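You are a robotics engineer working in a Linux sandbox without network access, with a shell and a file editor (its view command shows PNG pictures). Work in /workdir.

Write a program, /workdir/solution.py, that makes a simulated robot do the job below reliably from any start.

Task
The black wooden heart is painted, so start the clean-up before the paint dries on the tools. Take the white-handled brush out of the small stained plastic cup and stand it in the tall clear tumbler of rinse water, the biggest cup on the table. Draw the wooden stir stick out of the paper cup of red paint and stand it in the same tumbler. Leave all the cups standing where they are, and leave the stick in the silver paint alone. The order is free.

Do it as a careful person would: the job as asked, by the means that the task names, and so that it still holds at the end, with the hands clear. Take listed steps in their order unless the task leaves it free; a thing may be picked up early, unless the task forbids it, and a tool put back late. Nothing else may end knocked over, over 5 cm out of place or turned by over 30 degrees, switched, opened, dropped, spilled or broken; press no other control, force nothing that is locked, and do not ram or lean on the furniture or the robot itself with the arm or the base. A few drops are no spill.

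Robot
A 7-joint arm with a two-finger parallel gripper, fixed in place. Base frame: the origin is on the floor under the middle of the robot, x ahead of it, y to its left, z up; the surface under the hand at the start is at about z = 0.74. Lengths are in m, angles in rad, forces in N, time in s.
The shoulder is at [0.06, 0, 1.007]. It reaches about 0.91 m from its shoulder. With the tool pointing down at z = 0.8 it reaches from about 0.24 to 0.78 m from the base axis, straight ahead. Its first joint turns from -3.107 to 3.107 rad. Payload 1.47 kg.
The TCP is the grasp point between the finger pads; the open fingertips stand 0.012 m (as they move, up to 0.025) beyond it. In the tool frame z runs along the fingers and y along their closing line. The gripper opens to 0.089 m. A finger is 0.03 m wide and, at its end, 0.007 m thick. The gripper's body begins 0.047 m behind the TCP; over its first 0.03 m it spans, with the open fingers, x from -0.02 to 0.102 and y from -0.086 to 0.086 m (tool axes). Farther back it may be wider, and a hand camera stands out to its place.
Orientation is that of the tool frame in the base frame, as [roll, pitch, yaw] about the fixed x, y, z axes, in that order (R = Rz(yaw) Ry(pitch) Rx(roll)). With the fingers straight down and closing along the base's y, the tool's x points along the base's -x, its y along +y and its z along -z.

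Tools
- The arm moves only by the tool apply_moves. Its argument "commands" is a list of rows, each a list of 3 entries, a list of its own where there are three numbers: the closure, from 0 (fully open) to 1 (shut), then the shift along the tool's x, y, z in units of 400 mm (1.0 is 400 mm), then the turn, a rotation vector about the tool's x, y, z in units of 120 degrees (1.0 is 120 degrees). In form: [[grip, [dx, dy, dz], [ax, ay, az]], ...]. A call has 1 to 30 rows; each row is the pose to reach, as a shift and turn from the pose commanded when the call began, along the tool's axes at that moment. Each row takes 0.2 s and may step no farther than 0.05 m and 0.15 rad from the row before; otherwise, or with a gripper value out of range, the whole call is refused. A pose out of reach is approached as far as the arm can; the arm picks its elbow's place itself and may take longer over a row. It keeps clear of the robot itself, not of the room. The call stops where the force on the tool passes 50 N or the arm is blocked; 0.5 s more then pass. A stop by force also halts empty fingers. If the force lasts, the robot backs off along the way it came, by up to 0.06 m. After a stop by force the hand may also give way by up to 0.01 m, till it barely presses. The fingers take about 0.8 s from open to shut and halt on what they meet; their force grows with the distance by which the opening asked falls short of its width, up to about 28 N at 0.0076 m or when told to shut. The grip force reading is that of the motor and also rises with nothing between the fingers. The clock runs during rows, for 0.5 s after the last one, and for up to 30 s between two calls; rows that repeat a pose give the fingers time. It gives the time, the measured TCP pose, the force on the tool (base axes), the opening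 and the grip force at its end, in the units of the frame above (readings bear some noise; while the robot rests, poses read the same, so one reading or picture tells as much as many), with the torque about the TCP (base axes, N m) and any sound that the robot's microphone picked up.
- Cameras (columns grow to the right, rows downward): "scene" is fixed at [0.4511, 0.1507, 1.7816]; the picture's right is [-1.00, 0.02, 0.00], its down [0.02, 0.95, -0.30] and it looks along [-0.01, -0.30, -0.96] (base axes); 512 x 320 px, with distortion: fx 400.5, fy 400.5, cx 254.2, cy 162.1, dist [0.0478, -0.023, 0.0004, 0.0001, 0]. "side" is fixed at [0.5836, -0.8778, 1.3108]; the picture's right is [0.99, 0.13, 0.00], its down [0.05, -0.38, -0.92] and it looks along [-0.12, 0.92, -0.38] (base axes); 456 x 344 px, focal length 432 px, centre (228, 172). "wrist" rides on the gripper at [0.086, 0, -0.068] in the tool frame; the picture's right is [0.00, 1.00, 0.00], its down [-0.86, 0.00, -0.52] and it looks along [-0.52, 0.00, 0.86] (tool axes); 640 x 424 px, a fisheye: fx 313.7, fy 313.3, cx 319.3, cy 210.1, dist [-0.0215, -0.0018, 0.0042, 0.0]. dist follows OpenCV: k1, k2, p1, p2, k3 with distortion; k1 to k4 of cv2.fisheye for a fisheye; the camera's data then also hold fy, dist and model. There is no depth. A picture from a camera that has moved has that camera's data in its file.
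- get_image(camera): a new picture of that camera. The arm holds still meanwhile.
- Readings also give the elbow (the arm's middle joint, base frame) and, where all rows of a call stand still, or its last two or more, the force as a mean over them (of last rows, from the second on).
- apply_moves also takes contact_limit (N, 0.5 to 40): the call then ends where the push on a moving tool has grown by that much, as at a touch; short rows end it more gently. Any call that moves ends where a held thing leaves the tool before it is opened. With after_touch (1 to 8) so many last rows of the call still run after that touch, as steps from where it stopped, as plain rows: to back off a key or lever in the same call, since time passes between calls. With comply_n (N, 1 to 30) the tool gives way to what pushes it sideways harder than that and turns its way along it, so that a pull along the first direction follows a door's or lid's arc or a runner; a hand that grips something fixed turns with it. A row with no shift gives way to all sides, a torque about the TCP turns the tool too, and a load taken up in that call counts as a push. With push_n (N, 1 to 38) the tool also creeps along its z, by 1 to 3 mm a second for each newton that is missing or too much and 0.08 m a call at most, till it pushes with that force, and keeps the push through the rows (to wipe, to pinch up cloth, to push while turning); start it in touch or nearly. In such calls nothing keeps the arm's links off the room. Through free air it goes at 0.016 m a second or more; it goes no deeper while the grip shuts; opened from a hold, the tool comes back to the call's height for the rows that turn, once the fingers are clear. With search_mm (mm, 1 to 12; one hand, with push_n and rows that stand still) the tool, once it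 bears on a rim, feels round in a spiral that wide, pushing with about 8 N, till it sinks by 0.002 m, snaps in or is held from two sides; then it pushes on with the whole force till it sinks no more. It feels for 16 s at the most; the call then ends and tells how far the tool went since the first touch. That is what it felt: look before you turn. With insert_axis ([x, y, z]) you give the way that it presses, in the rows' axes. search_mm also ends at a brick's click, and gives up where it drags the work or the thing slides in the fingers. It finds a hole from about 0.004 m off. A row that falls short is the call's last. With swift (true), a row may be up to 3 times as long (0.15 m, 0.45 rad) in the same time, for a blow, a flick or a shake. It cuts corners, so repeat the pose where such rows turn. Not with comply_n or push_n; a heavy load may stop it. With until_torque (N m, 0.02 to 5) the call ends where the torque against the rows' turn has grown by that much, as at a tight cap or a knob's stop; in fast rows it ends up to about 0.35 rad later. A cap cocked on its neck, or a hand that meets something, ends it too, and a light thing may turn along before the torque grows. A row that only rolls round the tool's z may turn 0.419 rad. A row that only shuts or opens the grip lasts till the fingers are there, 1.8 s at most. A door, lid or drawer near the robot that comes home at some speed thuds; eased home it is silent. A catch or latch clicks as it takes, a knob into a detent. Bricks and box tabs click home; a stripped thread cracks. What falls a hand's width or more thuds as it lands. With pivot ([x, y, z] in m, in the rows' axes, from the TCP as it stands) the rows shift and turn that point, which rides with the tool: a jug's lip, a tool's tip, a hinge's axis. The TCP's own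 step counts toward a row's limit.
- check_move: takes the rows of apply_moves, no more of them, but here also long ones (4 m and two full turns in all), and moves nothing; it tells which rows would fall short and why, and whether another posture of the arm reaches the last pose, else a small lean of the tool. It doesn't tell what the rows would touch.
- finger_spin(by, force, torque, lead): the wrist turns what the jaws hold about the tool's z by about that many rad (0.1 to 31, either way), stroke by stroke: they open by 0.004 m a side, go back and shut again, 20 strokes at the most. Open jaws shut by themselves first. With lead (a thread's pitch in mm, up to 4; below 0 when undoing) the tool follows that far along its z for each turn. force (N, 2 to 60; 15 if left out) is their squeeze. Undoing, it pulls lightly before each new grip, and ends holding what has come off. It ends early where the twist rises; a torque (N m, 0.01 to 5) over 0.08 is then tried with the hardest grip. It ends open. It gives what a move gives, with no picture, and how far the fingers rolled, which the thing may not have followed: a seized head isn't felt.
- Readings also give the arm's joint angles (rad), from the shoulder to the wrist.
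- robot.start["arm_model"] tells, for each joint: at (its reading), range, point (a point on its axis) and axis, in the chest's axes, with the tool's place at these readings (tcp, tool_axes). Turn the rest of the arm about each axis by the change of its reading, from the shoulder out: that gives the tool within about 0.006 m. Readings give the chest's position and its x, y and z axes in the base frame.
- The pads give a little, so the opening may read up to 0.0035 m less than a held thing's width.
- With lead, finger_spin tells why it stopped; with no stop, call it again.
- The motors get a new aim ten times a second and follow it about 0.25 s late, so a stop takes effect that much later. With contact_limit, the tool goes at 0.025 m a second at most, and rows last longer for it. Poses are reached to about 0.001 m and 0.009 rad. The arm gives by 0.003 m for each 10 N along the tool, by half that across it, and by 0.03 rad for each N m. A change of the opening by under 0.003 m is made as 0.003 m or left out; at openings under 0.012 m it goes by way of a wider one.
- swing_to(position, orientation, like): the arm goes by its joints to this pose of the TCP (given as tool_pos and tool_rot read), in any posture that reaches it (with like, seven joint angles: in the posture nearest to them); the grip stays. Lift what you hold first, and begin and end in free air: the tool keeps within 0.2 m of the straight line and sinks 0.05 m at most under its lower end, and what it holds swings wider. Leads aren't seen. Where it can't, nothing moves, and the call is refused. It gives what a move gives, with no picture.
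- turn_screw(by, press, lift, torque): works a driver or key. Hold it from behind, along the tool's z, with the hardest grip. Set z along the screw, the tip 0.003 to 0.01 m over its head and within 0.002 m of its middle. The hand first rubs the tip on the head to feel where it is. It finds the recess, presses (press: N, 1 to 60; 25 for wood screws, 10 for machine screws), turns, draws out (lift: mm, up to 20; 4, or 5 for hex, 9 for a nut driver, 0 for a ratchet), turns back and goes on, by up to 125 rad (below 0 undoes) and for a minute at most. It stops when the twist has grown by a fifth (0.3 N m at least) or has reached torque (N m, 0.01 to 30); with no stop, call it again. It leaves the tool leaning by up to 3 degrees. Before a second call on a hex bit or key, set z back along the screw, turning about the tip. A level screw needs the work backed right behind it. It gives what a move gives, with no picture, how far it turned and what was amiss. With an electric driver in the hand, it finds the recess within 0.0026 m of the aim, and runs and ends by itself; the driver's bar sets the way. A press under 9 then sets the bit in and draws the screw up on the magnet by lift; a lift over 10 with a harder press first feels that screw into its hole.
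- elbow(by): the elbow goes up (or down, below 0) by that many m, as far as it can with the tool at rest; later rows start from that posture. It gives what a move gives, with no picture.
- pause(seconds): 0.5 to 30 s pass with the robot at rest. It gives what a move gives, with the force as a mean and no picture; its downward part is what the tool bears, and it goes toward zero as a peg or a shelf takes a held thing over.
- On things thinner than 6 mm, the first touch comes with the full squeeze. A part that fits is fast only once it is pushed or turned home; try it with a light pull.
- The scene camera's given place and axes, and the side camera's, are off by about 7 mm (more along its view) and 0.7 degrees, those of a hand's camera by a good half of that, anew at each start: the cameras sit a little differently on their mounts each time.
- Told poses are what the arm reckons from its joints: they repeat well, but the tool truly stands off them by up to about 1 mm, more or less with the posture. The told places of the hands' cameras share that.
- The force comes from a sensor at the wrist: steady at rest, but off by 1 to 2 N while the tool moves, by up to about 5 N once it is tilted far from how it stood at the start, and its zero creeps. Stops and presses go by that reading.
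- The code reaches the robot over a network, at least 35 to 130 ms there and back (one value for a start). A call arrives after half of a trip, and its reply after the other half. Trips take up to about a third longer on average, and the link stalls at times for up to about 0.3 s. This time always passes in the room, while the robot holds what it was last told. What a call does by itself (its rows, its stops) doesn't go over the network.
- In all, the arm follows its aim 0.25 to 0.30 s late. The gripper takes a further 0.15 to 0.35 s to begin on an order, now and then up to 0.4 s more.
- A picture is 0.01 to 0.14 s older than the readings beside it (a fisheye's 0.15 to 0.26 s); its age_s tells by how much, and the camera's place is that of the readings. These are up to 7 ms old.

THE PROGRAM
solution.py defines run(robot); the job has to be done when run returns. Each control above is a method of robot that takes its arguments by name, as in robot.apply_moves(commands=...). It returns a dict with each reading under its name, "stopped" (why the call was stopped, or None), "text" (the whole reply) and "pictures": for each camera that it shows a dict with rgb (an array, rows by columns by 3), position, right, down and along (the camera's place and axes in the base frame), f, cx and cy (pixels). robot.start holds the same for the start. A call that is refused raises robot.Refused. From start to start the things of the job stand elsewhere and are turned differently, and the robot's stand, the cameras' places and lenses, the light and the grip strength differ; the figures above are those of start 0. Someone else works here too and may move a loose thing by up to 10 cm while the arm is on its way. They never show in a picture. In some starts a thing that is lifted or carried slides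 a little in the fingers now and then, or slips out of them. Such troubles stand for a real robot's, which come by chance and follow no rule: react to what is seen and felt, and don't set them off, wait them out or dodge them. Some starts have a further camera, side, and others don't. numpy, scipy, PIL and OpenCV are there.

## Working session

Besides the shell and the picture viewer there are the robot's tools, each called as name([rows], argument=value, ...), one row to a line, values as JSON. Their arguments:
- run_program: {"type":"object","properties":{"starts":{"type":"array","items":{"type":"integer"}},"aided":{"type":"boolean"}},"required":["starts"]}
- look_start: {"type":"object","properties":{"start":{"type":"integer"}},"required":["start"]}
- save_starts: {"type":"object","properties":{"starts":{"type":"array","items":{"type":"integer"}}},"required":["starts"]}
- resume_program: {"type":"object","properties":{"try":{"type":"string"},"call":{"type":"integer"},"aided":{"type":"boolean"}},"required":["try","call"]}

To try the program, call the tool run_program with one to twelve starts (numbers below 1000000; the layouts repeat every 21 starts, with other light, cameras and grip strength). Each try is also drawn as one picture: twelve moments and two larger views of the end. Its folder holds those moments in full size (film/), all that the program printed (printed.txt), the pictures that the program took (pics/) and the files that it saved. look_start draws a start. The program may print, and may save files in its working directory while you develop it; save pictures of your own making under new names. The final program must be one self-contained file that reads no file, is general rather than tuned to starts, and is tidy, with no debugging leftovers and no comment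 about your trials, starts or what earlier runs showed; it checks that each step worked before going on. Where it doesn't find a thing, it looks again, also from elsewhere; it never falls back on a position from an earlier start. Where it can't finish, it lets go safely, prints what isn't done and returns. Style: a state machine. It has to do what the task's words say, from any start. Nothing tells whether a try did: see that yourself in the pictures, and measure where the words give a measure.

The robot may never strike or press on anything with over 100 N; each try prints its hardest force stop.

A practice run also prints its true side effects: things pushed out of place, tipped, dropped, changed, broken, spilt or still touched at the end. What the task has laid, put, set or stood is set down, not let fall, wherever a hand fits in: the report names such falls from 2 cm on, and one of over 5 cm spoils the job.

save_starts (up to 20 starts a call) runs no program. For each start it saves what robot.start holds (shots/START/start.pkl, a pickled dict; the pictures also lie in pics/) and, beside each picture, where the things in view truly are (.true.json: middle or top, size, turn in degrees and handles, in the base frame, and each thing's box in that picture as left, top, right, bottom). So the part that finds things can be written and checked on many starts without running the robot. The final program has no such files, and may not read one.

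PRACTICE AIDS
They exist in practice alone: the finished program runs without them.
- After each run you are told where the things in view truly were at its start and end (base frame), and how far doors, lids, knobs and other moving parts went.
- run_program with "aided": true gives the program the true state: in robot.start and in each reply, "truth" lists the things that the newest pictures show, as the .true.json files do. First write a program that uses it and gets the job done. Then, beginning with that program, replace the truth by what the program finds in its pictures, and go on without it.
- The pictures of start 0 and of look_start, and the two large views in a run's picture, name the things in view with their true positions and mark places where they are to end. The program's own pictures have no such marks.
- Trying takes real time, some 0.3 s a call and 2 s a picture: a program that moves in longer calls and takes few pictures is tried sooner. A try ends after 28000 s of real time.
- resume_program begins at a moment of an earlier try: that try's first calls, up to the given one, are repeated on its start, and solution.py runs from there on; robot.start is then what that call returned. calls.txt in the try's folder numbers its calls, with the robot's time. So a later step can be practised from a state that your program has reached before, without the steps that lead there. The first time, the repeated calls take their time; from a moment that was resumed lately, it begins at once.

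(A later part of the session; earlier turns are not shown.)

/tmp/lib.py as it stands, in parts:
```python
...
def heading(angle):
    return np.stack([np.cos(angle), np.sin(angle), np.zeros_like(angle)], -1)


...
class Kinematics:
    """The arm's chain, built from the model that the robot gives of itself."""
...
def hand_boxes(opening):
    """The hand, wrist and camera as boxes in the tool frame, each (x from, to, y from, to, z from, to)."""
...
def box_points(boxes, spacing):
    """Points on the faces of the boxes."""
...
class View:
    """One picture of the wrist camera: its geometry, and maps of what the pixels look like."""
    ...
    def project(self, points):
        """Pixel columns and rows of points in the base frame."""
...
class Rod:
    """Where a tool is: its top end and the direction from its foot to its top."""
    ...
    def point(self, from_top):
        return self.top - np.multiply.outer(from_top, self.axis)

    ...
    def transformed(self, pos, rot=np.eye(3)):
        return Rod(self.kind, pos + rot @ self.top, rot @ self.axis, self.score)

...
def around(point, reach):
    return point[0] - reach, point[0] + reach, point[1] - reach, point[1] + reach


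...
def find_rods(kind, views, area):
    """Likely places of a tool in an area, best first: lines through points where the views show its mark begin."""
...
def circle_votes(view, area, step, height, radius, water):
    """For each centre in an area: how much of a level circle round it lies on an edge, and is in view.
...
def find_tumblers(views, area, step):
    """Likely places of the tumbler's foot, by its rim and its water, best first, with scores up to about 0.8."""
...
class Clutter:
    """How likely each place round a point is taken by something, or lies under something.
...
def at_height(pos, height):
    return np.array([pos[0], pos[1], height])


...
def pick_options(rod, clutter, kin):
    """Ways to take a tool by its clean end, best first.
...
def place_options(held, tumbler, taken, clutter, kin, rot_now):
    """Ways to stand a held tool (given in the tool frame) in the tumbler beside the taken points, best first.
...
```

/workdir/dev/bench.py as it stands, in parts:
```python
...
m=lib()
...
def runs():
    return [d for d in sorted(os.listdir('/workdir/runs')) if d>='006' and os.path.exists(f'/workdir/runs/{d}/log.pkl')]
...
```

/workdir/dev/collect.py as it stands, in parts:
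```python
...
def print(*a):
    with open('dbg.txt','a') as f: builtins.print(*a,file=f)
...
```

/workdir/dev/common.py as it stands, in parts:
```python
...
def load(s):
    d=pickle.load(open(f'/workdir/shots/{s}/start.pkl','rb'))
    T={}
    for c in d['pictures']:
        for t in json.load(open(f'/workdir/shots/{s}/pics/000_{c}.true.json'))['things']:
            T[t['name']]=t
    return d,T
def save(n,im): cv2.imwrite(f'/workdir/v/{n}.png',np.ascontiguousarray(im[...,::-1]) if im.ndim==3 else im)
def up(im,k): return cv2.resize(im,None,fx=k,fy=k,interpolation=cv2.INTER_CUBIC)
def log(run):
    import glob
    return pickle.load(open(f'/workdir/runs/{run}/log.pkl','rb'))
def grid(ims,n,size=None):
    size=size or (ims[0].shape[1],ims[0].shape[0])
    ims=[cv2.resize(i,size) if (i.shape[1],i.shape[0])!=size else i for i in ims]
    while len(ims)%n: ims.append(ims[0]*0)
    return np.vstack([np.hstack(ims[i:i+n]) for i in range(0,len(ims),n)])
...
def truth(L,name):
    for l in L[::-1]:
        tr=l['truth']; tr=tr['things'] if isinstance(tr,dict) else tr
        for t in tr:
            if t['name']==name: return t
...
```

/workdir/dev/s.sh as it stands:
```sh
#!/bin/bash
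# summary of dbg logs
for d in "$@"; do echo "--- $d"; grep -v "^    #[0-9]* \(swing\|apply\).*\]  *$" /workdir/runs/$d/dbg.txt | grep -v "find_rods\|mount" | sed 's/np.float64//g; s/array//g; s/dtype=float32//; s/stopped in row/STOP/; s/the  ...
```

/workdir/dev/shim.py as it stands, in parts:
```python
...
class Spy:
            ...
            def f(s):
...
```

run_program(starts=[41,44,46,47,48,49,50,51], aided=true)

```text
start 41: the program did not end by itself; ended at 38 s after 22 calls; force stops 0; side effects: red stick is still touched; picture: runs/011_start41/film.png
truly, at the start (base frame, m): art brush middle [0.822, -0.017, 0.814], turned 179.0 degrees; rinse cup middle [0.296, -0.009, 0.795], turned 76.0 degrees; red stir stick middle [0.577, -0.104, 0.791], turned -20.0 degrees; pearl paint flip lid middle [0.557, -0.248, 0.836], turned to -0.0 degrees (shut 0.0, open 150.0)
truly, at the end (base frame, m): art brush middle [0.822, -0.017, 0.814], turned 179.0 degrees; rinse cup middle [0.296, -0.009, 0.795], turned 76.0 degrees; red stir stick middle [0.518, -0.111, 0.998], turned -21.0 degrees; pearl paint flip lid middle [0.557, -0.248, 0.836], turned to -0.0 degrees (shut 0.0, open 150.0); pearl paint cap middle [0.557, -0.248, 0.824], turned -5.0 degrees; gold paint flip lid middle [0.532, -0.304, 0.836], turned to -0.0 degrees (shut 0.0, open 150.0); gold paint cap middle [0.532, -0.304, 0.824], turned -1.0 degrees; red paint cup middle [0.585, -0.089, 0.768], turned -5.0 degrees; red paint tube middle [0.623, 0.01, 0.83], turned 173.0 degrees; pearl paint bottle middle [0.557, -0.248, 0.784], turned -5.0 degrees; gold paint cup middle [0.647, -0.108, 0.768], turned -10.0 degrees; gold paint bottle middle [0.532, -0.304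, 0.784], turned -1.0 degrees; texture paste tube middle [0.68, 0.039, 0.837], turned 169.0 degrees; tube cap middle [0.623, 0.01, 0.751], turned 173.0 degrees; silver stir stick middle [0.732, -0.046, 0.791], turned 87.0 degrees; silver paint cup middle [0.714, -0.045, 0.768], turned -14.0 degrees
truly, parts that move: pearl paint flip lid turns from 0 (shut) to 150 (open) degrees: -0 at the start, -0 to -0 on the way, -0 at the end; gold paint flip lid turns from 0 (shut) to 150 (open) degrees: -0 at the start, -0 to -0 on the way, -0 at the end

start 44: the program ran to its end; ended at 126 s after 78 calls; force stops 0; side effects: none; picture: runs/011_start44/film.png
truly, at the start (base frame, m): art brush middle [0.872, -0.067, 0.814], turned 179.0 degrees; rinse cup middle [0.294, -0.139, 0.795], turned 117.0 degrees; red stir stick middle [0.627, -0.154, 0.791], turned -20.0 degrees; gold paint flip lid middle [0.582, -0.354, 0.836], turned to -0.0 degrees (shut 0.0, open 150.0); pearl paint flip lid middle [0.607, -0.298, 0.836], turned to -0.0 degrees (shut 0.0, open 150.0); gold paint cap middle [0.582, -0.354, 0.824], turned -1.0 degrees; pearl paint cap middle [0.607, -0.298, 0.824], turned -5.0 degrees; gold paint bottle middle [0.582, -0.354, 0.784], turned -1.0 degrees; pearl paint bottle middle [0.607, -0.298, 0.784], turned -5.0 degrees; red paint cup middle [0.635, -0.139, 0.768], turned -6.0 degrees
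truly, at the end (base frame, m): art brush middle [0.309, -0.113, 0.822], turned -143.0 degrees; rinse cup middle [0.294, -0.139, 0.795], turned 117.0 degrees; red stir stick middle [0.291, -0.139, 0.79], turned -97.0 degrees; pearl paint flip lid middle [0.607, -0.298, 0.836], turned to -0.0 degrees (shut 0.0, open 150.0); pearl paint cap middle [0.607, -0.298, 0.824], turned -5.0 degrees; gold paint flip lid middle [0.582, -0.354, 0.836], turned to -0.0 degrees (shut 0.0, open 150.0)
truly, parts that move: gold paint flip lid turns from 0 (shut) to 150 (open) degrees: -0 at the start, -0 to -0 on the way, -0 at the end; pearl paint flip lid turns from 0 (shut) to 150 (open) degrees: -0 at the start, -0 to -0 on the way, -0 at the end
The stir stick stands in the tumbler.
The brush stands in the tumbler.

start 46: the program ran to its end; ended at 215 s after 144 calls; force stops 0; side effects: none; picture: runs/011_start46/film.png
truly, at the start (base frame, m): art brush middle [0.822, -0.067, 0.814], turned 179.0 degrees; rinse cup middle [0.229, -0.063, 0.795], turned 163.0 degrees; red stir stick middle [0.577, -0.154, 0.791], turned -20.0 degrees; pearl paint flip lid middle [0.557, -0.298, 0.836], turned to -0.0 degrees (shut 0.0, open 150.0); red paint tube middle [0.623, -0.04, 0.83], turned 173.0 degrees; pearl paint cap middle [0.557, -0.298, 0.824], turned -5.0 degrees; red paint cup middle [0.585, -0.139, 0.768], turned -6.0 degrees; gold paint flip lid middle [0.532, -0.354, 0.836], turned to -0.0 degrees (shut 0.0, open 150.0); gold paint cap middle [0.532, -0.354, 0.824], turned -1.0 degrees; texture paste tube middle [0.68, -0.011, 0.837], turned 169.0 degrees; pearl paint bottle middle [0.557, -0.298, 0.784], turned -5.0 degrees; gold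 paint cup middle [0.647, -0.158, 0.768], turned -10.0 degrees; tube cap middle [0.623, -0.04, 0.751], turned 173.0 degrees; gold paint bottle middle [0.532, -0.354, 0.784], turned -1.0 degrees
truly, at the end (base frame, m): art brush middle [0.202, -0.058, 0.821], turned -55.0 degrees; rinse cup middle [0.229, -0.063, 0.795], turned 163.0 degrees; red stir stick middle [0.247, -0.063, 0.797], turned -104.0 degrees; pearl paint flip lid middle [0.557, -0.298, 0.836], turned to -0.0 degrees (shut 0.0, open 150.0); pearl paint cap middle [0.557, -0.298, 0.824], turned -5.0 degrees; red paint cup middle [0.585, -0.139, 0.768], turned -5.0 degrees; red paint tube middle [0.623, -0.04, 0.83], turned 173.0 degrees; gold paint flip lid middle [0.532, -0.354, 0.836], turned to -0.0 degrees (shut 0.0, open 150.0)
truly, parts that move: pearl paint flip lid turns from 0 (shut) to 150 (open) degrees: -0 at the start, -0 to -0 on the way, -0 at the end; gold paint flip lid turns from 0 (shut) to 150 (open) degrees: -0 at the start, -0 to -0 on the way, -0 at the end; alcohol sprayer trigger turns from 0 (shut) to 20 (open) degrees: -0 at the start, -0 to -0 on the way, -0 at the end
The stir stick stands in the tumbler.
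The brush stands in the tumbler.

start 47: the program did not end by itself; ended at 41 s after 22 calls; force stops 0; side effects: red stick is still touched; picture: runs/011_start47/film.png
truly, at the start (base frame, m): art brush middle [0.872, -0.067, 0.814], turned 179.0 degrees; rinse cup middle [0.383, -0.243, 0.795], turned 125.0 degrees; red stir stick middle [0.627, -0.154, 0.791], turned -20.0 degrees; pearl paint flip lid middle [0.607, -0.298, 0.836], turned to -0.0 degrees (shut 0.0, open 150.0); gold paint flip lid middle [0.582, -0.354, 0.836], turned to -0.0 degrees (shut 0.0, open 150.0); pearl paint cap middle [0.607, -0.298, 0.824], turned -5.0 degrees; gold paint cap middle [0.582, -0.354, 0.824], turned -1.0 degrees; pearl paint bottle middle [0.607, -0.298, 0.784], turned -5.0 degrees; gold paint bottle middle [0.582, -0.354, 0.784], turned -1.0 degrees; red paint cup middle [0.635, -0.139, 0.768], turned -6.0 degrees; red paint tube middle [0.673, -0.04, 0.83], turned 173.0 degrees
truly, at the end (base frame, m): art brush middle [0.872, -0.067, 0.814], turned 179.0 degrees; rinse cup middle [0.383, -0.243, 0.795], turned 125.0 degrees; red stir stick middle [0.567, -0.159, 0.999], turned -24.0 degrees; pearl paint flip lid middle [0.607, -0.298, 0.836], turned to -0.0 degrees (shut 0.0, open 150.0); pearl paint cap middle [0.607, -0.298, 0.824], turned -5.0 degrees; gold paint flip lid middle [0.582, -0.354, 0.836], turned to -0.0 degrees (shut 0.0, open 150.0); gold paint cap middle [0.582, -0.354, 0.824], turned -1.0 degrees; red paint cup middle [0.635, -0.138, 0.768], turned -5.0 degrees; red paint tube middle [0.673, -0.04, 0.83], turned 173.0 degrees; pearl paint bottle middle [0.607, -0.298, 0.784], turned -5.0 degrees; gold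 paint cup middle [0.697, -0.158, 0.768], turned -10.0 degrees; gold paint bottle middle [0.582, -0.354, 0.784], turned -1.0 degrees; texture paste tube middle [0.73, -0.011, 0.837], turned 169.0 degrees; tube cap middle [0.673, -0.04, 0.751], turned 173.0 degrees; silver stir stick middle [0.782, -0.096, 0.791], turned 87.0 degrees; silver paint cup middle [0.764, -0.095, 0.768], turned -14.0 degrees
truly, parts that move: pearl paint flip lid turns from 0 (shut) to 150 (open) degrees: -0 at the start, -0 to -0 on the way, -0 at the end; gold paint flip lid turns from 0 (shut) to 150 (open) degrees: -0 at the start, -0 to -0 on the way, -0 at the end

start 48: the program did not end by itself; ended at 39 s after 22 calls; force stops 0; side effects: red stick is still touched; picture: runs/011_start48/film.png
truly, at the start (base frame, m): art brush middle [0.822, -0.017, 0.814], turned 179.0 degrees; rinse cup middle [0.366, -0.083, 0.795], turned -12.0 degrees; red stir stick middle [0.577, -0.104, 0.791], turned -20.0 degrees; pearl paint flip lid middle [0.557, -0.248, 0.836], turned to -0.0 degrees (shut 0.0, open 150.0); pearl paint cap middle [0.557, -0.248, 0.824], turned -5.0 degrees; gold paint flip lid middle [0.532, -0.304, 0.836], turned to -0.0 degrees (shut 0.0, open 150.0); gold paint cap middle [0.532, -0.304, 0.824], turned -1.0 degrees; red paint tube middle [0.623, 0.01, 0.83], turned 173.0 degrees; red paint cup middle [0.585, -0.089, 0.768], turned -6.0 degrees; pearl paint bottle middle [0.557, -0.248, 0.784], turned -5.0 degrees; gold paint bottle middle [0.532, -0.304, 0.784], turned -1.0 degrees; gold paint cup middle [0.647, -0.108, 0.768], turned -10.0 degrees; texture paste tube middle [0.68, 0.039, 0.837], turned 169.0 degrees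; tube cap middle [0.623, 0.01, 0.751], turned 173.0 degrees
truly, at the end (base frame, m): art brush middle [0.822, -0.017, 0.814], turned 179.0 degrees; rinse cup middle [0.366, -0.083, 0.795], turned -12.0 degrees; red stir stick middle [0.519, -0.111, 0.997], turned -20.0 degrees; pearl paint flip lid middle [0.557, -0.248, 0.836], turned to -0.0 degrees (shut 0.0, open 150.0); pearl paint cap middle [0.557, -0.248, 0.824], turned -5.0 degrees; gold paint flip lid middle [0.532, -0.304, 0.836], turned to -0.0 degrees (shut 0.0, open 150.0); gold paint cap middle [0.532, -0.304, 0.824], turned -1.0 degrees; red paint cup middle [0.585, -0.089, 0.768], turned -6.0 degrees; red paint tube middle [0.623, 0.01, 0.83], turned 173.0 degrees; pearl paint bottle middle [0.557, -0.248, 0.784], turned -5.0 degrees; gold paint cup middle [0.647, -0.108, 0.768], turned -10.0 degrees; gold paint bottle middle [0.532, -0.304, 0.784], turned -1.0 degrees; texture paste tube middle [0.68, 0.039, 0.837], turned 169.0 degrees; tube cap middle [0.623, 0.01, 0.751], turned 173.0 degrees; silver stir stick middle [0.732, -0.046, 0.791], turned 87.0 degrees; silver paint cup middle [0.714, -0.045, 0.768], turned -14.0 degrees
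truly, parts that move: pearl paint flip lid turns from 0 (shut) to 150 (open) degrees: -0 at the start, -0 to -0 on the way, -0 at the end; gold paint flip lid turns from 0 (shut) to 150 (open) degrees: -0 at the start, -0 to -0 on the way, -0 at the end

start 49: the program ran to its end; ended at 129 s after 72 calls; force stops 0; side effects: none; picture: runs/011_start49/film.png
truly, at the start (base frame, m): art brush middle [0.822, -0.067, 0.814], turned 179.0 degrees; rinse cup middle [0.374, -0.069, 0.795], turned 3.0 degrees; red stir stick middle [0.577, -0.154, 0.791], turned -20.0 degrees; gold paint flip lid middle [0.532, -0.354, 0.836], turned to -0.0 degrees (shut 0.0, open 150.0); gold paint cap middle [0.532, -0.354, 0.824], turned -1.0 degrees; pearl paint flip lid middle [0.557, -0.298, 0.836], turned to -0.0 degrees (shut 0.0, open 150.0); pearl paint cap middle [0.557, -0.298, 0.824], turned -5.0 degrees; gold paint bottle middle [0.532, -0.354, 0.784], turned -1.0 degrees; pearl paint bottle middle [0.557, -0.298, 0.784], turned -5.0 degrees
truly, at the end (base frame, m): art brush middle [0.382, -0.059, 0.813], turned 160.0 degrees; rinse cup middle [0.374, -0.069, 0.795], turned 3.0 degrees; red stir stick middle [0.37, -0.068, 0.79], turned -58.0 degrees; red paint tube middle [0.623, -0.04, 0.83], turned 173.0 degrees; red paint cup middle [0.585, -0.139, 0.768], turned -6.0 degrees; pearl paint flip lid middle [0.557, -0.298, 0.836], turned to -0.0 degrees (shut 0.0, open 150.0); pearl paint cap middle [0.557, -0.298, 0.824], turned -5.0 degrees; gold paint flip lid middle [0.532, -0.354, 0.836], turned to -0.0 degrees (shut 0.0, open 150.0); gold paint cap middle [0.532, -0.354, 0.824], turned -1.0 degrees; tube cap middle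 [0.623, -0.04, 0.751], turned 173.0 degrees; texture paste tube middle [0.68, -0.011, 0.837], turned 169.0 degrees; pearl paint bottle middle [0.557, -0.298, 0.784], turned -5.0 degrees; gold paint cup middle [0.647, -0.158, 0.768], turned -10.0 degrees
truly, parts that move: gold paint flip lid turns from 0 (shut) to 150 (open) degrees: -0 at the start, -0 to -0 on the way, -0 at the end; pearl paint flip lid turns from 0 (shut) to 150 (open) degrees: -0 at the start, -0 to -0 on the way, -0 at the end
The stir stick stands in the tumbler.
The brush stands in the tumbler.

start 50: the program did not end by itself; ended at 43 s after 26 calls; force stops 0; side effects: red stick is still touched; picture: runs/011_start50/film.png
truly, at the start (base frame, m): art brush middle [0.872, -0.017, 0.814], turned 179.0 degrees; rinse cup middle [0.399, -0.092, 0.795], turned -33.0 degrees; red stir stick middle [0.627, -0.104, 0.791], turned -20.0 degrees; red paint tube middle [0.673, 0.01, 0.83], turned 173.0 degrees; texture paste tube middle [0.73, 0.039, 0.837], turned 169.0 degrees; red paint cup middle [0.635, -0.089, 0.768], turned -6.0 degrees; tube cap middle [0.673, 0.01, 0.751], turned 173.0 degrees; pearl paint flip lid middle [0.607, -0.248, 0.836], turned to -0.0 degrees (shut 0.0, open 150.0)
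truly, at the end (base frame, m): art brush middle [0.872, -0.017, 0.814], turned 179.0 degrees; rinse cup middle [0.399, -0.092, 0.795], turned -33.0 degrees; red stir stick middle [0.568, -0.112, 0.997], turned -23.0 degrees; pearl paint flip lid middle [0.607, -0.248, 0.836], turned to -0.0 degrees (shut 0.0, open 150.0); pearl paint cap middle [0.607, -0.248, 0.824], turned -5.0 degrees; gold paint flip lid middle [0.582, -0.304, 0.836], turned to -0.0 degrees (shut 0.0, open 150.0); gold paint cap middle [0.582, -0.304, 0.824], turned -1.0 degrees; red paint cup middle [0.634, -0.087, 0.768], turned -3.0 degrees; pearl paint bottle middle [0.607, -0.248, 0.784], turned -5.0 degrees; red paint tube middle [0.673, 0.01, 0.83], turned 173.0 degrees; gold paint cup middle [0.697, -0.108, 0.768], turned -10.0 degrees; gold paint bottle middle [0.582, -0.304, 0.784], turned -1.0 degrees; texture paste tube middle [0.73, 0.039, 0.837], turned 169.0 degrees; tube cap middle [0.673, 0.01, 0.751], turned 173.0 degrees; silver stir stick middle [0.782, -0.046, 0.791], turned 87.0 degrees; silver paint cup middle [0.764, -0.045, 0.768], turned -14.0 degrees
truly, parts that move: pearl paint flip lid turns from 0 (shut) to 150 (open) degrees: -0 at the start, -0 to -0 on the way, -0 at the end; gold paint flip lid turns from 0 (shut) to 150 (open) degrees: -0 at the start, -0 to -0 on the way, -0 at the end

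start 51: the program ran to its end; ended at 137 s after 86 calls; force stops 0; side effects: none; picture: runs/011_start51/film.png
truly, at the start (base frame, m): art brush middle [0.822, -0.017, 0.814], turned 179.0 degrees; rinse cup middle [0.266, -0.061, 0.795], turned 17.0 degrees; red stir stick middle [0.577, -0.104, 0.791], turned -20.0 degrees; red paint tube middle [0.623, 0.01, 0.83], turned 173.0 degrees; texture paste tube middle [0.68, 0.039, 0.837], turned 169.0 degrees; tote lid middle [0.525, 0.495, 0.886], turned -90.0 degrees; tube cap middle [0.623, 0.01, 0.751], turned 173.0 degrees; tube cap middle [0.68, 0.039, 0.754], turned 169.0 degrees; red paint cup middle [0.585, -0.089, 0.768], turned -6.0 degrees
truly, at the end (base frame, m): art brush middle [0.253, -0.045, 0.817], turned -91.0 degrees; rinse cup middle [0.266, -0.061, 0.795], turned 17.0 degrees; red stir stick middle [0.26, -0.065, 0.791], turned 1.0 degrees; pearl paint flip lid middle [0.557, -0.248, 0.836], turned to -0.0 degrees (shut 0.0, open 150.0); pearl paint cap middle [0.557, -0.248, 0.824], turned -5.0 degrees; gold paint flip lid middle [0.532, -0.304, 0.836], turned to -0.0 degrees (shut 0.0, open 150.0); gold paint cap middle [0.532, -0.304, 0.824], turned -1.0 degrees; pearl paint bottle middle [0.557, -0.248, 0.784], turned -5.0 degrees; red paint cup middle [0.585, -0.089, 0.768], turned -6.0 degrees; gold paint bottle middle [0.532, -0.304, 0.784], turned -1.0 degrees
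truly, parts that move: pearl paint flip lid turns from 0 (shut) to 150 (open) degrees: -0 at the start, -0 to -0 on the way, -0 at the end; gold paint flip lid turns from 0 (shut) to 150 (open) degrees: -0 at the start, -0 to -0 on the way, -0 at the end
The stir stick stands in the tumbler.
The brush stands in the tumbler.
```

```bash
cd /workdir && cat runs/011_start41/printed.txt; ls runs/011_start41; tail -3 runs/011_start41/dbg.txt runs/011_start41/calls.txt | cut -c1-200; free -m; cat /sys/fs/cgroup/memory.max /sys/fs/cgroup/memory.events 2>/dev/null; cd dev; cat > t3.py <<'E'
from bench import *
import tracemalloc
d,T=load(20); kin=m.Kinematics(d)
L=log('010_start41'); l=[l for l in L if l['tag']=='approach'][0]
V=[m.View(x,*x['tool'],x['grip'],l['shift']) for x in L[:6]]
rod=m.Rod(m.STICK,*l['rod']); rot=l['tool'][1]; pos=rod.point(m.GRIP_DEPTH)
held=rod.transformed(-rot.T@pos,rot.T); tb=l['tumbler']
def meas(n,f):
    tracemalloc.start(); t0=time.time(); r=f(); print(n,'%.1fs'%(time.time()-t0),tracemalloc.get_traced_memory()[1]>>20,'MB'); tracemalloc.stop(); return r
c=meas('clutter',lambda:m.Clutter(V,tb))
p=meas('place',lambda:next(m.place_options(held,tb,[],c,kin,rot))); print(p.down[2]+(p.rot@held.foot)[2])
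meas('pick',lambda:next(m.pick_options(m.Rod(m.BRUSH,rod.top,rod.axis),c,kin)))
meas('rods',lambda:m.find_rods(m.BRUSH,V,m.WORKSPACE))
meas('tumb',lambda:m.find_tumblers(V,m.WORKSPACE,0.002))
print(len(m.box_points(m.hand_boxes(0.022),0.012)))
E
python3 t3.py; W=150 ./s.sh 011_start46 011_start51 | grep -v inhand
```

```text
calls.txt
dbg.txt
film
film.png
pics
printed.txt
solution.py
               total        used        free      shared  buff/cache   available
Mem:            3984         322        3616          13         264        3661
Swap:              0           0           0
clutter 0.4s 139 MB
place 5.5s 1931 MB
0.752
pick 0.2s 177 MB
rods 5.8s 368 MB
tumb 1.6s 31 MB
2560
--- 011_start46
== survey stir stick 0.0
 find_rod 9.8s ('stir stick', '0.69 mid [ 0.579 -0.153 0.785] ax [-0.28 -0.46 0.84] err [ 0.0016 0.0009 -0.0061]')
 find_rod 6.2s ('brush', '0.65 mid [ 0.825 -0.065 0.812] ax [0.02 0.51 0.86] err [ 0.0028 0.002 -0.0021]')
 find_tumblers 1.2s ([0.36, 0.24, 0.21], ([ 0.236, -0.06 , 0.74 ]), ([0.007, 0.003]))
 REFUSED swing_to it found no way there; nothing moved
 find_tumblers 0.1s ([0.72, 0.13, 0.11], ([ 0.231, -0.061, 0.74 ]), ([0.002, 0.002]))
== locate stir stick 23.4
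 find_rod 0.6s ('stir stick', '0.76 mid [ 0.577 -0.152 0.788] ax [-0.25 -0.52 0.81] err [ 0.0004 0.0018 -0.0034]')
== approach stir stick 27.7
 find_shift 0.0s (([-0.001, -0.001, 0. ], ), (0.7860366361938617))
 pick z [ 0.1851 0.3873 -0.9032] x [0.3895 0.8149 0.4293] slant 10.0
== grasp stir stick 35.0
== draw stir stick 39.3
== carry stir stick 42.9
 find_tumblers 0.1s ([0.35, 0.23, 0.17], ([ 0.237, -0.061, 0.74 ]), ([0.008, 0.002]))
== survey stir stick 49.1
 find_tumblers 1.2s ([0.23, 0.21, 0.2], ([ 0.724, -0.084, 0.74 ]), ([ 0.495, -0.021]))
 find_tumblers 0.1s ([0.27, 0.25, 0.18], ([ 0.658, -0.138, 0.74 ]), ([ 0.429, -0.075]))
 find_tumblers 0.1s ([0.23, 0.12, 0.12], ([ 0.911, -0.047, 0.74 ]), ([0.682, 0.016]))
 find_tumblers 0.1s ([0.24, 0.14, 0.14], ([ 0.807, -0.8 , 0.74 ]), ([ 0.578, -0.737]))
 REFUSED swing_to it found no way there; nothing moved
 REFUSED swing_to it found no way there; nothing moved
 find_tumblers 4.0s ([0.27, 0.25, 0.21], ([ 0.59, -0.85, 0.74]), ([ 0.361, -0.787]))
 find_tumblers 0.1s ([0.19, 0.18, 0.16], ([ 0.491, -0.859, 0.74 ]), ([ 0.262, -0.796]))
 find_tumblers 0.1s ([0.31, 0.29, 0.19], ([ 0.95 , -0.798, 0.74 ]), ([ 0.721, -0.735]))
 find_tumblers 0.1s ([0.19, 0.11, 0.08], ([ 0.977, -0.54 , 0.74 ]), ([ 0.748, -0.477]))
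 find_tumblers 6.5s ([0.42, 0.23, 0.17], ([ 0.23, -0.06, 0.74]), ([0.001, 0.003]))
 REFUSED swing_to it found no way there; nothing moved
 find_tumblers 0.1s ([0.65, 0.14, 0.1], ([ 0.231, -0.061, 0.74 ]), ([0.002, 0.002]))
== carry stir stick 129.5
 find_tumblers 0.1s ([0.36, 0.22, 0.17], ([ 0.239, -0.062, 0.74 ]), ([0.01 , 0.001]))
 place z [-0.2541 0.0471 -0.966 ] x [ 0.9672 0.0103 -0.2539] axis [ 0.0905 -0.0523 0.9945] foot [-0.0081 0.0093 -0.004 ]
== lower stir stick 136.2
 rim_scores 0.0s [0.5897 0.4979]
 #95 apply 147.0 [0.2412, -0.0579, 0.8429] [-0.1, -0.6, -0.2, 2.9, -0.1, 1.1, -0.2] 0.0096 [-0.2, -0.5, 0.3] STOP 14: touch
 rim_scores 0.0s [0.6469 0.4962]
== release stir stick 147.0
== confirm stir stick 150.4
 REFUSED swing_to it found no way there; nothing moved
 REFUSED swing_to it found no way there; nothing moved
 REFUSED swing_to it found no way there; nothing moved
 find_tumblers 0.3s ([0.66, 0.19, 0.09], ([ 0.232, -0.061, 0.74 ]), ([0.003, 0.002]))
 find_rod 0.9s ('stir stick', '0.24 mid [ 0.248 -0.063 0.797] ax [ 0.33 -0.21 0.92] err [ 0.0007 -0.0001 0. ]')
== choose brush 158.9
== locate brush 158.9
 find_rod 1.6s ('brush', '0.68 mid [ 0.822 -0.065 0.814] ax [0.01 0.48 0.87] err [-0.0002 0.0021 -0.0001]')
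== approach brush 164.8
 find_shift 0.0s (([0.002, 0. , 0. ], ), (0.812013559090751))
 pick z [ 0.358 -0.2656 -0.8951] x [-0.8029 -0.5769 -0.15 ] slant 25.0
== grasp brush 175.0
== draw brush 179.3
== carry brush 183.1
 find_tumblers 0.1s ([0.37, 0.25, 0.24], ([ 0.229, -0.066, 0.74 ]), ([-0. , -0.003]))
 place z [-0.2813 0.1625 -0.9457] x [ 0.8191 -0.4728 -0.3249] axis [-0.0905 0.0523 0.9945] foot [-0.0098 -0.0104 -0.004 ]
== lower brush 191.4
 rim_scores 0.0s [0.7509 0.7739]
 #130 apply 202.3 [0.2062, -0.0686, 0.8922] [-0.4, -0.8, -0.1, 2.9, -0.0, 1.4, 0.1] 0.0065 [-0.1, -0.1, 0.9] STOP 12: touch
 rim_scores 0.0s [0.7641 0.4605]
== release brush 202.3
== confirm brush 205.5
 REFUSED swing_to it found no way there; nothing moved
 REFUSED swing_to it found no way there; nothing moved
 REFUSED swing_to it found no way there; nothing moved
 find_tumblers 0.3s ([0.67, 0.11, 0.11], ([ 0.231, -0.062, 0.74 ]), ([0.002, 0.001]))
 find_rod 2.0s ('brush', '0.81 mid [ 0.203 -0.057 0.82 ] ax [-0.22 0.2 0.96] err [ 0.0009 0.0008 -0.0015]')
== choose 215.2
--- 011_start51
== survey stir stick 0.0
 find_rod 6.7s ('stir stick', '0.75 mid [ 0.579 -0.101 0.784] ax [-0.27 -0.52 0.81] err [ 0.0019 0.003 -0.0066]')
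 find_rod 9.0s ('brush', None)
 find_tumblers 1.7s ([0.58, 0.25, 0.21], ([ 0.268, -0.06 , 0.74 ]), ([0.002, 0.001]))
== locate stir stick 9.7
 find_rod 0.9s ('stir stick', '0.77 mid [ 0.578 -0.102 0.789] ax [-0.26 -0.52 0.81] err [ 0.0014 0.0023 -0.002 ]')
== approach stir stick 23.4
 find_shift 0.0s (([-0.001, -0.001, 0. ], ), (0.8046283489675261))
 pick z [ 0.1943 0.3877 -0.9011] x [0.4037 0.8056 0.4336] slant 10.0
== grasp stir stick 30.5
== draw stir stick 34.7
== carry stir stick 38.6
 find_tumblers 0.1s ([0.66, 0.37, 0.21], ([ 0.266, -0.06 , 0.74 ]), ([0. , 0.001]))
 place z [-0.1339 -0.0572 -0.9893] x [ 0.4858 0.8664 -0.1158] axis [ 0.0523 -0.0905 0.9945] foot [-0.0104 0.0041 -0.004 ]
== lower stir stick 43.9
 rim_scores 0.0s [0.6323 0.4928]
 #29 apply 54.6 [0.2628, -0.065, 0.8426] [-0.4, -0.7, 0.2, 3.0, 0.1, 0.9, -1.3] 0.0095 [-0.3, -0.6, 0.2] STOP 14: touch
 rim_scores 0.0s [0.6144 0.3746]
== release stir stick 54.6
== confirm stir stick 58.1
 REFUSED swing_to it found no way there; nothing moved
 REFUSED swing_to it found no way there; nothing moved
 REFUSED swing_to it found no way there; nothing moved
 find_tumblers 0.3s ([0.75, 0.17, 0.11], ([ 0.267, -0.059, 0.74 ]), ([0.001, 0.002]))
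 find_rod 0.6s ('stir stick', '0.70 mid [ 0.26 -0.062 0.786] ax [ 0.11 -0.6 0.8 ] err [ 0.0002 0.0033 -0.0052]')
== choose brush 71.7
== survey brush 71.7
 find_rod 3.5s ('brush', '0.55 mid [ 0.824 -0.016 0.818] ax [0.08 0.59 0.8 ] err [0.0018 0.0014 0.0036]')
 find_tumblers 1.2s ([0.56, 0.25, 0.22], ([ 0.27, -0.06, 0.74]), ([0.004, 0.001]))
== locate brush 81.5
 find_rod 1.3s ('brush', '0.69 mid [ 0.823 -0.017 0.82 ] ax [-0. 0.45 0.89] err [ 0.0006 -0.0003 0.0056]')
== approach brush 90.9
 find_shift 0.0s (([-0.004, 0.001, 0. ], ), (0.6917197023892367))
 pick z [ 0.3672 -0.2218 -0.9033] x [-0.7818 -0.5998 -0.1705] slant 25.0
== grasp brush 99.9
== draw brush 104.2
== carry brush 107.9
 find_tumblers 0.1s ([0.45, 0.38, 0.34], ([ 0.268, -0.062, 0.74 ]), ([ 0.002, -0.001]))
 place z [-0.2107 0.2732 -0.9386] x [ 0.4535 -0.8233 -0.3414] axis [0. 0.1045 0.9945] foot [ 0.0139 0.0033 -0.004 ]
== lower brush 115.0
 rim_scores 0.0s [0.6707 0.4603]
 #73 apply 125.4 [0.281, -0.0432, 0.897] [-0.3, -0.5, -0.1, 2.7, 0.2, 1.3, 0.6] 0.0061 [0.0, -1.3, -0.5] STOP 10: touch
 rim_scores 0.0s [0.661 0.6289]
== release brush 125.4
== confirm brush 128.8
 REFUSED swing_to it found no way there; nothing moved
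 REFUSED swing_to it found no way there; nothing moved
 find_tumblers 0.3s ([0.7, 0.13, 0.11], ([ 0.267, -0.06 , 0.74 ]), ([0.001, 0.001]))
 find_rod 2.1s ('brush', '0.67 mid [ 0.254 -0.044 0.815] ax [-0.4 0.17 0.9 ] err [ 0.0012 0.0006 -0.002 ]')
== choose 136.7tail: option used in invalid context -- 3
```

```bash
cd /workdir/dev && cat > t4.py <<'E'
from bench import *
ims=[]
for d in runs():
    if d<'010': continue
    for l in log(d):
        if l['tag']=='carry':
            v=m.View(l,*l['tool'],l['grip'],l['shift']); t=truth([l],'rinse cup'); c=m.at_height(t['centre'],m.TABLE) if t else l['tumbler']
            R=m.find_tumblers([v],m.around(l['tumbler'],0.17),0.001)
            area=m.around(c,0.004); P=[]
            for cir in [(m.RIM_HEIGHT,m.RIM_RADIUS,False)]+[(h,m.WATER_RADIUS,True) for h in m.WATER_HEIGHTS]:
                a=m.around(c,0.08); vo,co=m.circle_votes(v,a,0.001,*cir); P.append((vo[77:84,77:84].max(),co[80,80]))
            print(d,l['kind'][:5],np.round([x[1] for x in R],2),((R[0][0]-c)[:2]*1000).round(),np.round(P,2).T.tolist())
            if R[0][1]<0.5:
                im=l['rgb'].copy()
                for h,r in ((m.RIM_HEIGHT,m.RIM_RADIUS),(0.036,m.WATER_RADIUS)):
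                    for x,y in zip(*v.project(c+h*m.UP+r*m.heading(np.arange(12)*np.pi/6))): cv2.circle(im,(int(x),int(y)),1,(0,255,0),-1)
                x,y=[int(a) for a in v.project(c+0.06*m.UP)]; ims.append(up(np.pad(im,((99,99),(99,99),(0,0)))[y+9:y+189,x+9:x+189],2))
save('a',grid(ims,4))
E
python3 t4.py | sed 's/0000[0-9]*//g; s/9999[0-9]*/9/g'
```

```text
010_start17 stir  [0.55 0.12 0.12] [ 0. -2.] [[0.55, 0.34, 0.54, 0.379], [1.0, 1.0, 1.0, 1.0]]
010_start17 brush [0.75 0.26 0.11] [-1.  2.] [[0.62, 0.73, 0.91, 0.91], [1.0, 1.0, 1.0, 1.0]]
010_start4 stir  [0.36 0.18 0.16] [8. 1.] [[0.579, 0.159, 0.129, 0.09], [1.0, 1.0, 1.0, 1.0]]
010_start4 brush [0.73 0.25 0.21] [-0. -1.] [[0.689, 0.74, 0.86, 0.81], [1.0, 1.0, 1.0, 1.0]]
010_start40 stir  [0.62 0.22 0.14] [-2. -3.] [[0.519, 0.33, 0.759, 0.74], [1.0, 1.0, 1.0, 1.0]]
010_start40 brush [0.72 0.41 0.15] [-3. -1.] [[0.6, 0.829, 0.889, 0.879], [1.0, 1.0, 1.0, 1.0]]
010_start41 brush [0.45 0.29 0.24] [1. 1.] [[0.449, 0.2, 0.449, 0.219], [1.0, 1.0, 1.0, 1.0]]
010_start43 stir  [0.64 0.2  0.18] [-1.  1.] [[0.56, 0.4, 0.74, 0.72], [1.0, 1.0, 1.0, 1.0]]
010_start43 brush [0.72 0.22 0.18] [1. 2.] [[0.61, 0.69, 0.87, 0.87], [1.0, 1.0, 1.0, 1.0]]
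010_start45 stir  [0.62 0.25 0.23] [1. 2.] [[0.56, 0.54, 0.689, 0.529], [1.0, 1.0, 1.0, 1.0]]
010_start45 brush [0.77 0.27 0.19] [ 0. -0.] [[0.67, 0.75, 0.889, 0.89], [1.0, 1.0, 1.0, 1.0]]
011_start44 stir  [0.71 0.14 0.13] [-1. -0.] [[0.689, 0.439, 0.74, 0.689], [1.0, 1.0, 1.0, 1.0]]
011_start44 brush [0.43 0.29 0.24] [1. 1.] [[0.4, 0.28, 0.509, 0.36], [1.0, 1.0, 1.0, 1.0]]
011_start46 stir  [0.35 0.23 0.17] [8. 2.] [[0.62, 0.129, 0.09, 0.07], [1.0, 1.0, 1.0, 1.0]]
011_start46 stir  [0.36 0.22 0.17] [10.  1.] [[0.629, 0.019, 0.09, 0.079], [1.0, 1.0, 1.0, 1.0]]
011_start46 brush [0.37 0.25 0.24] [-0. -3.] [[0.5, 0.33, 0.3, 0.019], [1.0, 1.0, 1.0, 1.0]]
011_start49 stir  [0.66 0.24 0.24] [-2.  1.] [[0.56, 0.509, 0.79, 0.75], [1.0, 1.0, 1.0, 1.0]]
011_start49 brush [0.37 0.36 0.23] [-6. -6.] [[0.25, 0.259, 0.509, 0.479], [1.0, 1.0, 1.0, 1.0]]
011_start51 stir  [0.66 0.37 0.21] [0. 1.] [[0.6, 0.66, 0.73, 0.62], [1.0, 1.0, 1.0, 1.0]]
011_start51 brush [0.45 0.38 0.34] [ 2. -1.] [[0.43, 0.239, 0.479, 0.159], [1.0, 1.0, 1.0, 1.0]]
```

View /workdir/v/a.png

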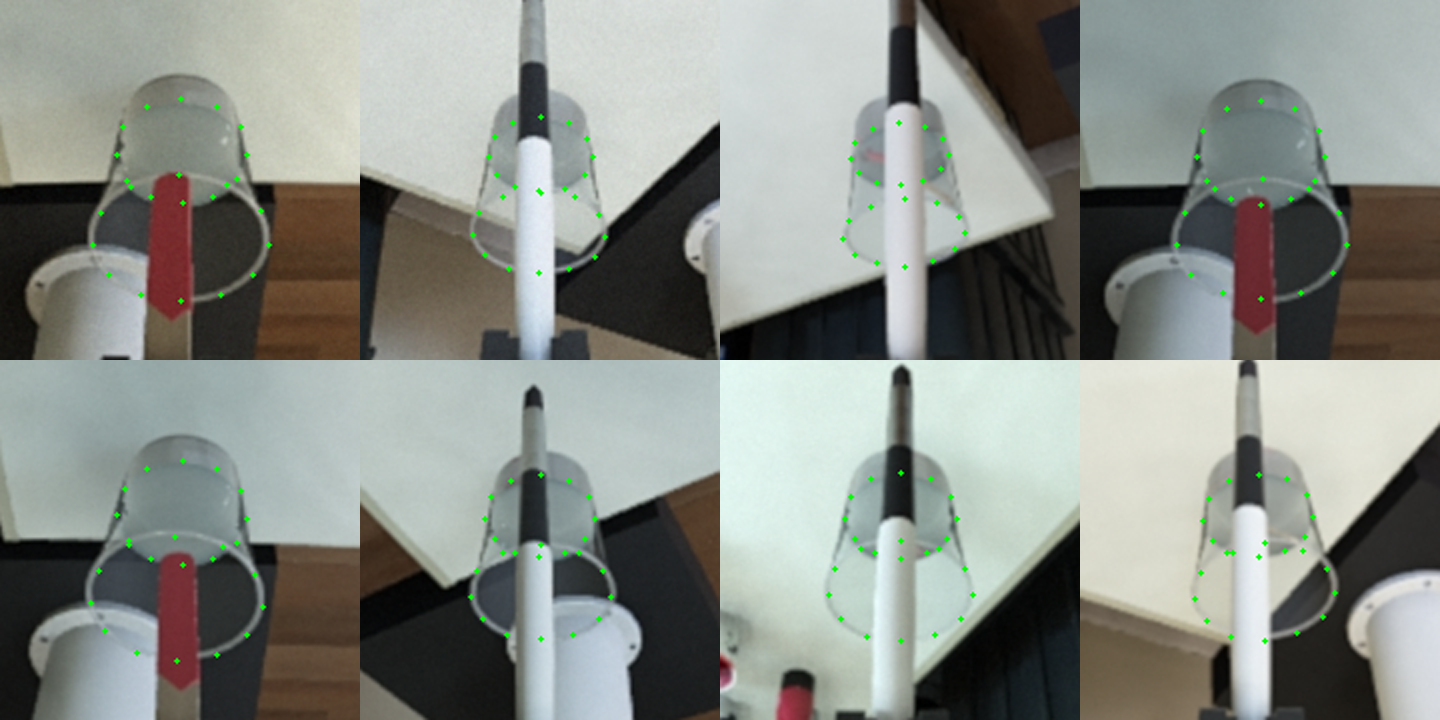

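```bash
cd /workdir; wc -l src/*.py; cat src/10_geom.py src/20_arm.py
```

```text
   88 src/10_geom.py
   71 src/20_arm.py
  141 src/30_view.py
  248 src/40_find.py
  149 src/50_plan.py
  292 src/60_job.py
  989 total
from collections import Counter
from dataclasses import dataclass, replace
from enum import Enum, auto
from functools import cached_property
from itertools import islice

import cv2
import numpy as np
from scipy import ndimage, optimize
from scipy.spatial.transform import Rotation

TABLE = 0.74
UP = np.array([0.0, 0.0, 1.0])
OPEN_WIDTH = 0.089
CAMERA_IN_TOOL = np.array([0.086, 0.0, -0.068])


def unit(v):
    v = np.asarray(v, float)
    return v / np.maximum(np.linalg.norm(v, axis=-1, keepdims=True), 1e-12)


def turn(axis, angle):
    return Rotation.from_rotvec(np.asarray(axis, float) * angle).as_matrix()


def frame(z, x_hint):
    """Rotation matrix with the given z axis and its x axis as near to x_hint as can be."""
    z = unit(z)
    x = unit(x_hint - z * np.dot(x_hint, z))
    return np.column_stack([x, np.cross(z, x), z])


def heading(angle):
    return np.stack([np.cos(angle), np.sin(angle), np.zeros_like(angle)], -1)


def angle_between(rot_a, rot_b):
    return np.arccos(np.clip((np.sum(rot_a * rot_b) - 1) / 2, -1, 1))


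class Kinematics:
    """The arm's chain, built from the model that the robot gives of itself."""

    def __init__(self, start):
        model = start["arm_model"]
        chest, axes = np.array(start["chest position"]), np.array(start["chest axes"]).T
        self.at = np.array(model["at"])
        self.low, self.high = np.array(model["range"]).T
        self.low[3] = 0.52  # a bent elbow keeps some reach in hand
        self.points = np.array(model["point"]) @ axes.T + chest
        self.axes = unit(np.array(model["axis"]) @ axes.T)
        self.tcp = axes @ model["tcp"] + chest
        self.tool = Rotation.from_matrix(axes @ np.array(model["tool_axes"]).T).as_matrix()

    def forward(self, q):
        """TCP position and rotation, and each joint's point and axis."""
        steps = Rotation.from_rotvec(self.axes * (q - self.at)[:, None]).as_matrix()
        rot, shift, points, axes = np.eye(3), np.zeros(3), [], []
        for point, axis, step in zip(self.points, self.axes, steps):
            points.append(rot @ point + shift)
            axes.append(rot @ axis)
            rot = rot @ step
            shift = points[-1] - rot @ point
        return rot @ self.tcp + shift, rot @ self.tool, np.array(points), np.array(axes)

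    def solve(self, pos, rot, q, margin=0.08):
        """Joint angles for a pose, reached from q with the elbow drawn upward; None if out of reach."""
        q = np.array(q, float)
        for _ in range(40):
            p, r, points, axes = self.forward(q)
            error = np.r_[pos - p, 0.3 * Rotation.from_matrix(rot @ r.T).as_rotvec()]
            if np.linalg.norm(error) < 5e-4:
                return q
            jacobian = np.vstack([np.cross(axes, p - points).T, 0.3 * axes.T])
            inverse = jacobian.T @ np.linalg.inv(jacobian @ jacobian.T + 2e-4 * np.eye(6))
            pull = np.array([0, 0, -2 * min(np.linalg.norm(error), 0.1) * q[2], 0, 0, 0, 0])
            step = inverse @ error + pull - inverse @ (jacobian @ pull)
            q = np.clip(q + step / max(1, np.abs(step).max() / 0.4), self.low + margin, self.high - margin)
        return None

    def posture(self, pos, rot):
        """An upright posture for a pose, well inside the joints' ranges; None if there is none."""
        wrist = pos - 0.25 * rot[:, 2]
        q = np.array([np.arctan2(wrist[1], wrist[0] - self.points[0][0]), 0, 0, 1.8, 0, 1.2, 0])
        twist = self.forward(q)[1].T @ rot
        q[6] = np.clip(np.arctan2(twist[1, 0] - twist[0, 1], twist[0, 0] + twist[1, 1]), -2.7, 2.7)
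        return self.solve(pos, rot, q, margin=0.2)
class Arm:
    """Moves of the tool in the base frame, each checked against the readings."""

    def __init__(self, robot):
        self.robot = robot
        self.reading = robot.start
        self.kin = Kinematics(robot.start)
        self.closure = 1 - self.width / OPEN_WIDTH

    pos = property(lambda self: np.array(self.reading["tool_pos"], float))
    rot = property(lambda self: Rotation.from_euler("xyz", self.reading["tool_rot"]).as_matrix())
    joints = property(lambda self: np.array(self.reading["joint angles"], float))
    width = property(lambda self: self.reading["grip_width"])

    def row(self, pos, rot):
        shift = self.rot.T @ (pos - self.pos) / 0.4
        spin = Rotation.from_matrix(self.rot.T @ rot).as_rotvec() / np.radians(120)
        return [float(np.clip(self.closure, 0, 1)), shift.tolist(), spin.tolist()]

    def is_at(self, pos, rot):
        return np.linalg.norm(self.pos - pos) < 0.005 and angle_between(self.rot, rot) < 0.04

    def move(self, poses, step=0.04, **options):
        """Go through the poses in straight lines; True if the last one is reached."""
        path = between((self.pos, self.rot), poses, step, 0.12)
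        for first in range(0, len(path), 30):
            part = path[first:first + 30]
            self.reading = self.robot.apply_moves(commands=[self.row(*pose) for pose in part], **options)
            if self.reading["stopped"] or not self.is_at(*part[-1]):
                return False
        return True

    def can_move(self, poses):
        reply = self.robot.check_move(commands=[self.row(*pose) for pose in poses])
        return "would fall short" not in reply

    def swing(self, pos, rot, like):
        """Go by the joints through free air, into the posture nearest to the given one."""
        try:
            self.reading = self.robot.swing_to(position=pos.tolist(), like=like.tolist(),
                                               orientation=Rotation.from_matrix(rot).as_euler("xyz").tolist())
        except self.robot.Refused:
            return False
        return self.is_at(pos, rot)

    def travel(self, pos, rot):
        """Swing to a pose in an upright posture, by way of one halfway if need be; True if it is reached."""
        like = self.kin.posture(pos, rot)
        if like is None:
            return False
        if self.swing(pos, rot, like):
            return True
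        halfway = (self.joints + like) / 2
        via, via_rot, _, _ = self.kin.forward(halfway)
        via[2] = max(via[2], pos[2], self.pos[2])
        return np.abs(like - halfway).max() > 0.7 and self.swing(via, via_rot, halfway) and self.swing(pos, rot, like)

    def set_opening(self, width):
        self.closure = 1 - width / OPEN_WIDTH
        self.reading = self.robot.apply_moves(commands=[self.row(self.pos, self.rot)] * 2)


def between(start, poses, step, turn_step):
    """The way from start through the poses, cut into short steps."""
    path, (p0, r0) = [], start
    for p1, r1 in poses:
        spin = Rotation.from_matrix(r0.T @ r1).as_rotvec()
        n = int(max(1, np.ceil(np.linalg.norm(p1 - p0) / step), np.ceil(np.linalg.norm(spin) / turn_step)))
        path += [(p0 + (p1 - p0) * k / n, r0 @ turn(spin, k / n)) for k in range(1, n + 1)]
        p0, r0 = p1, r1
    return path
```

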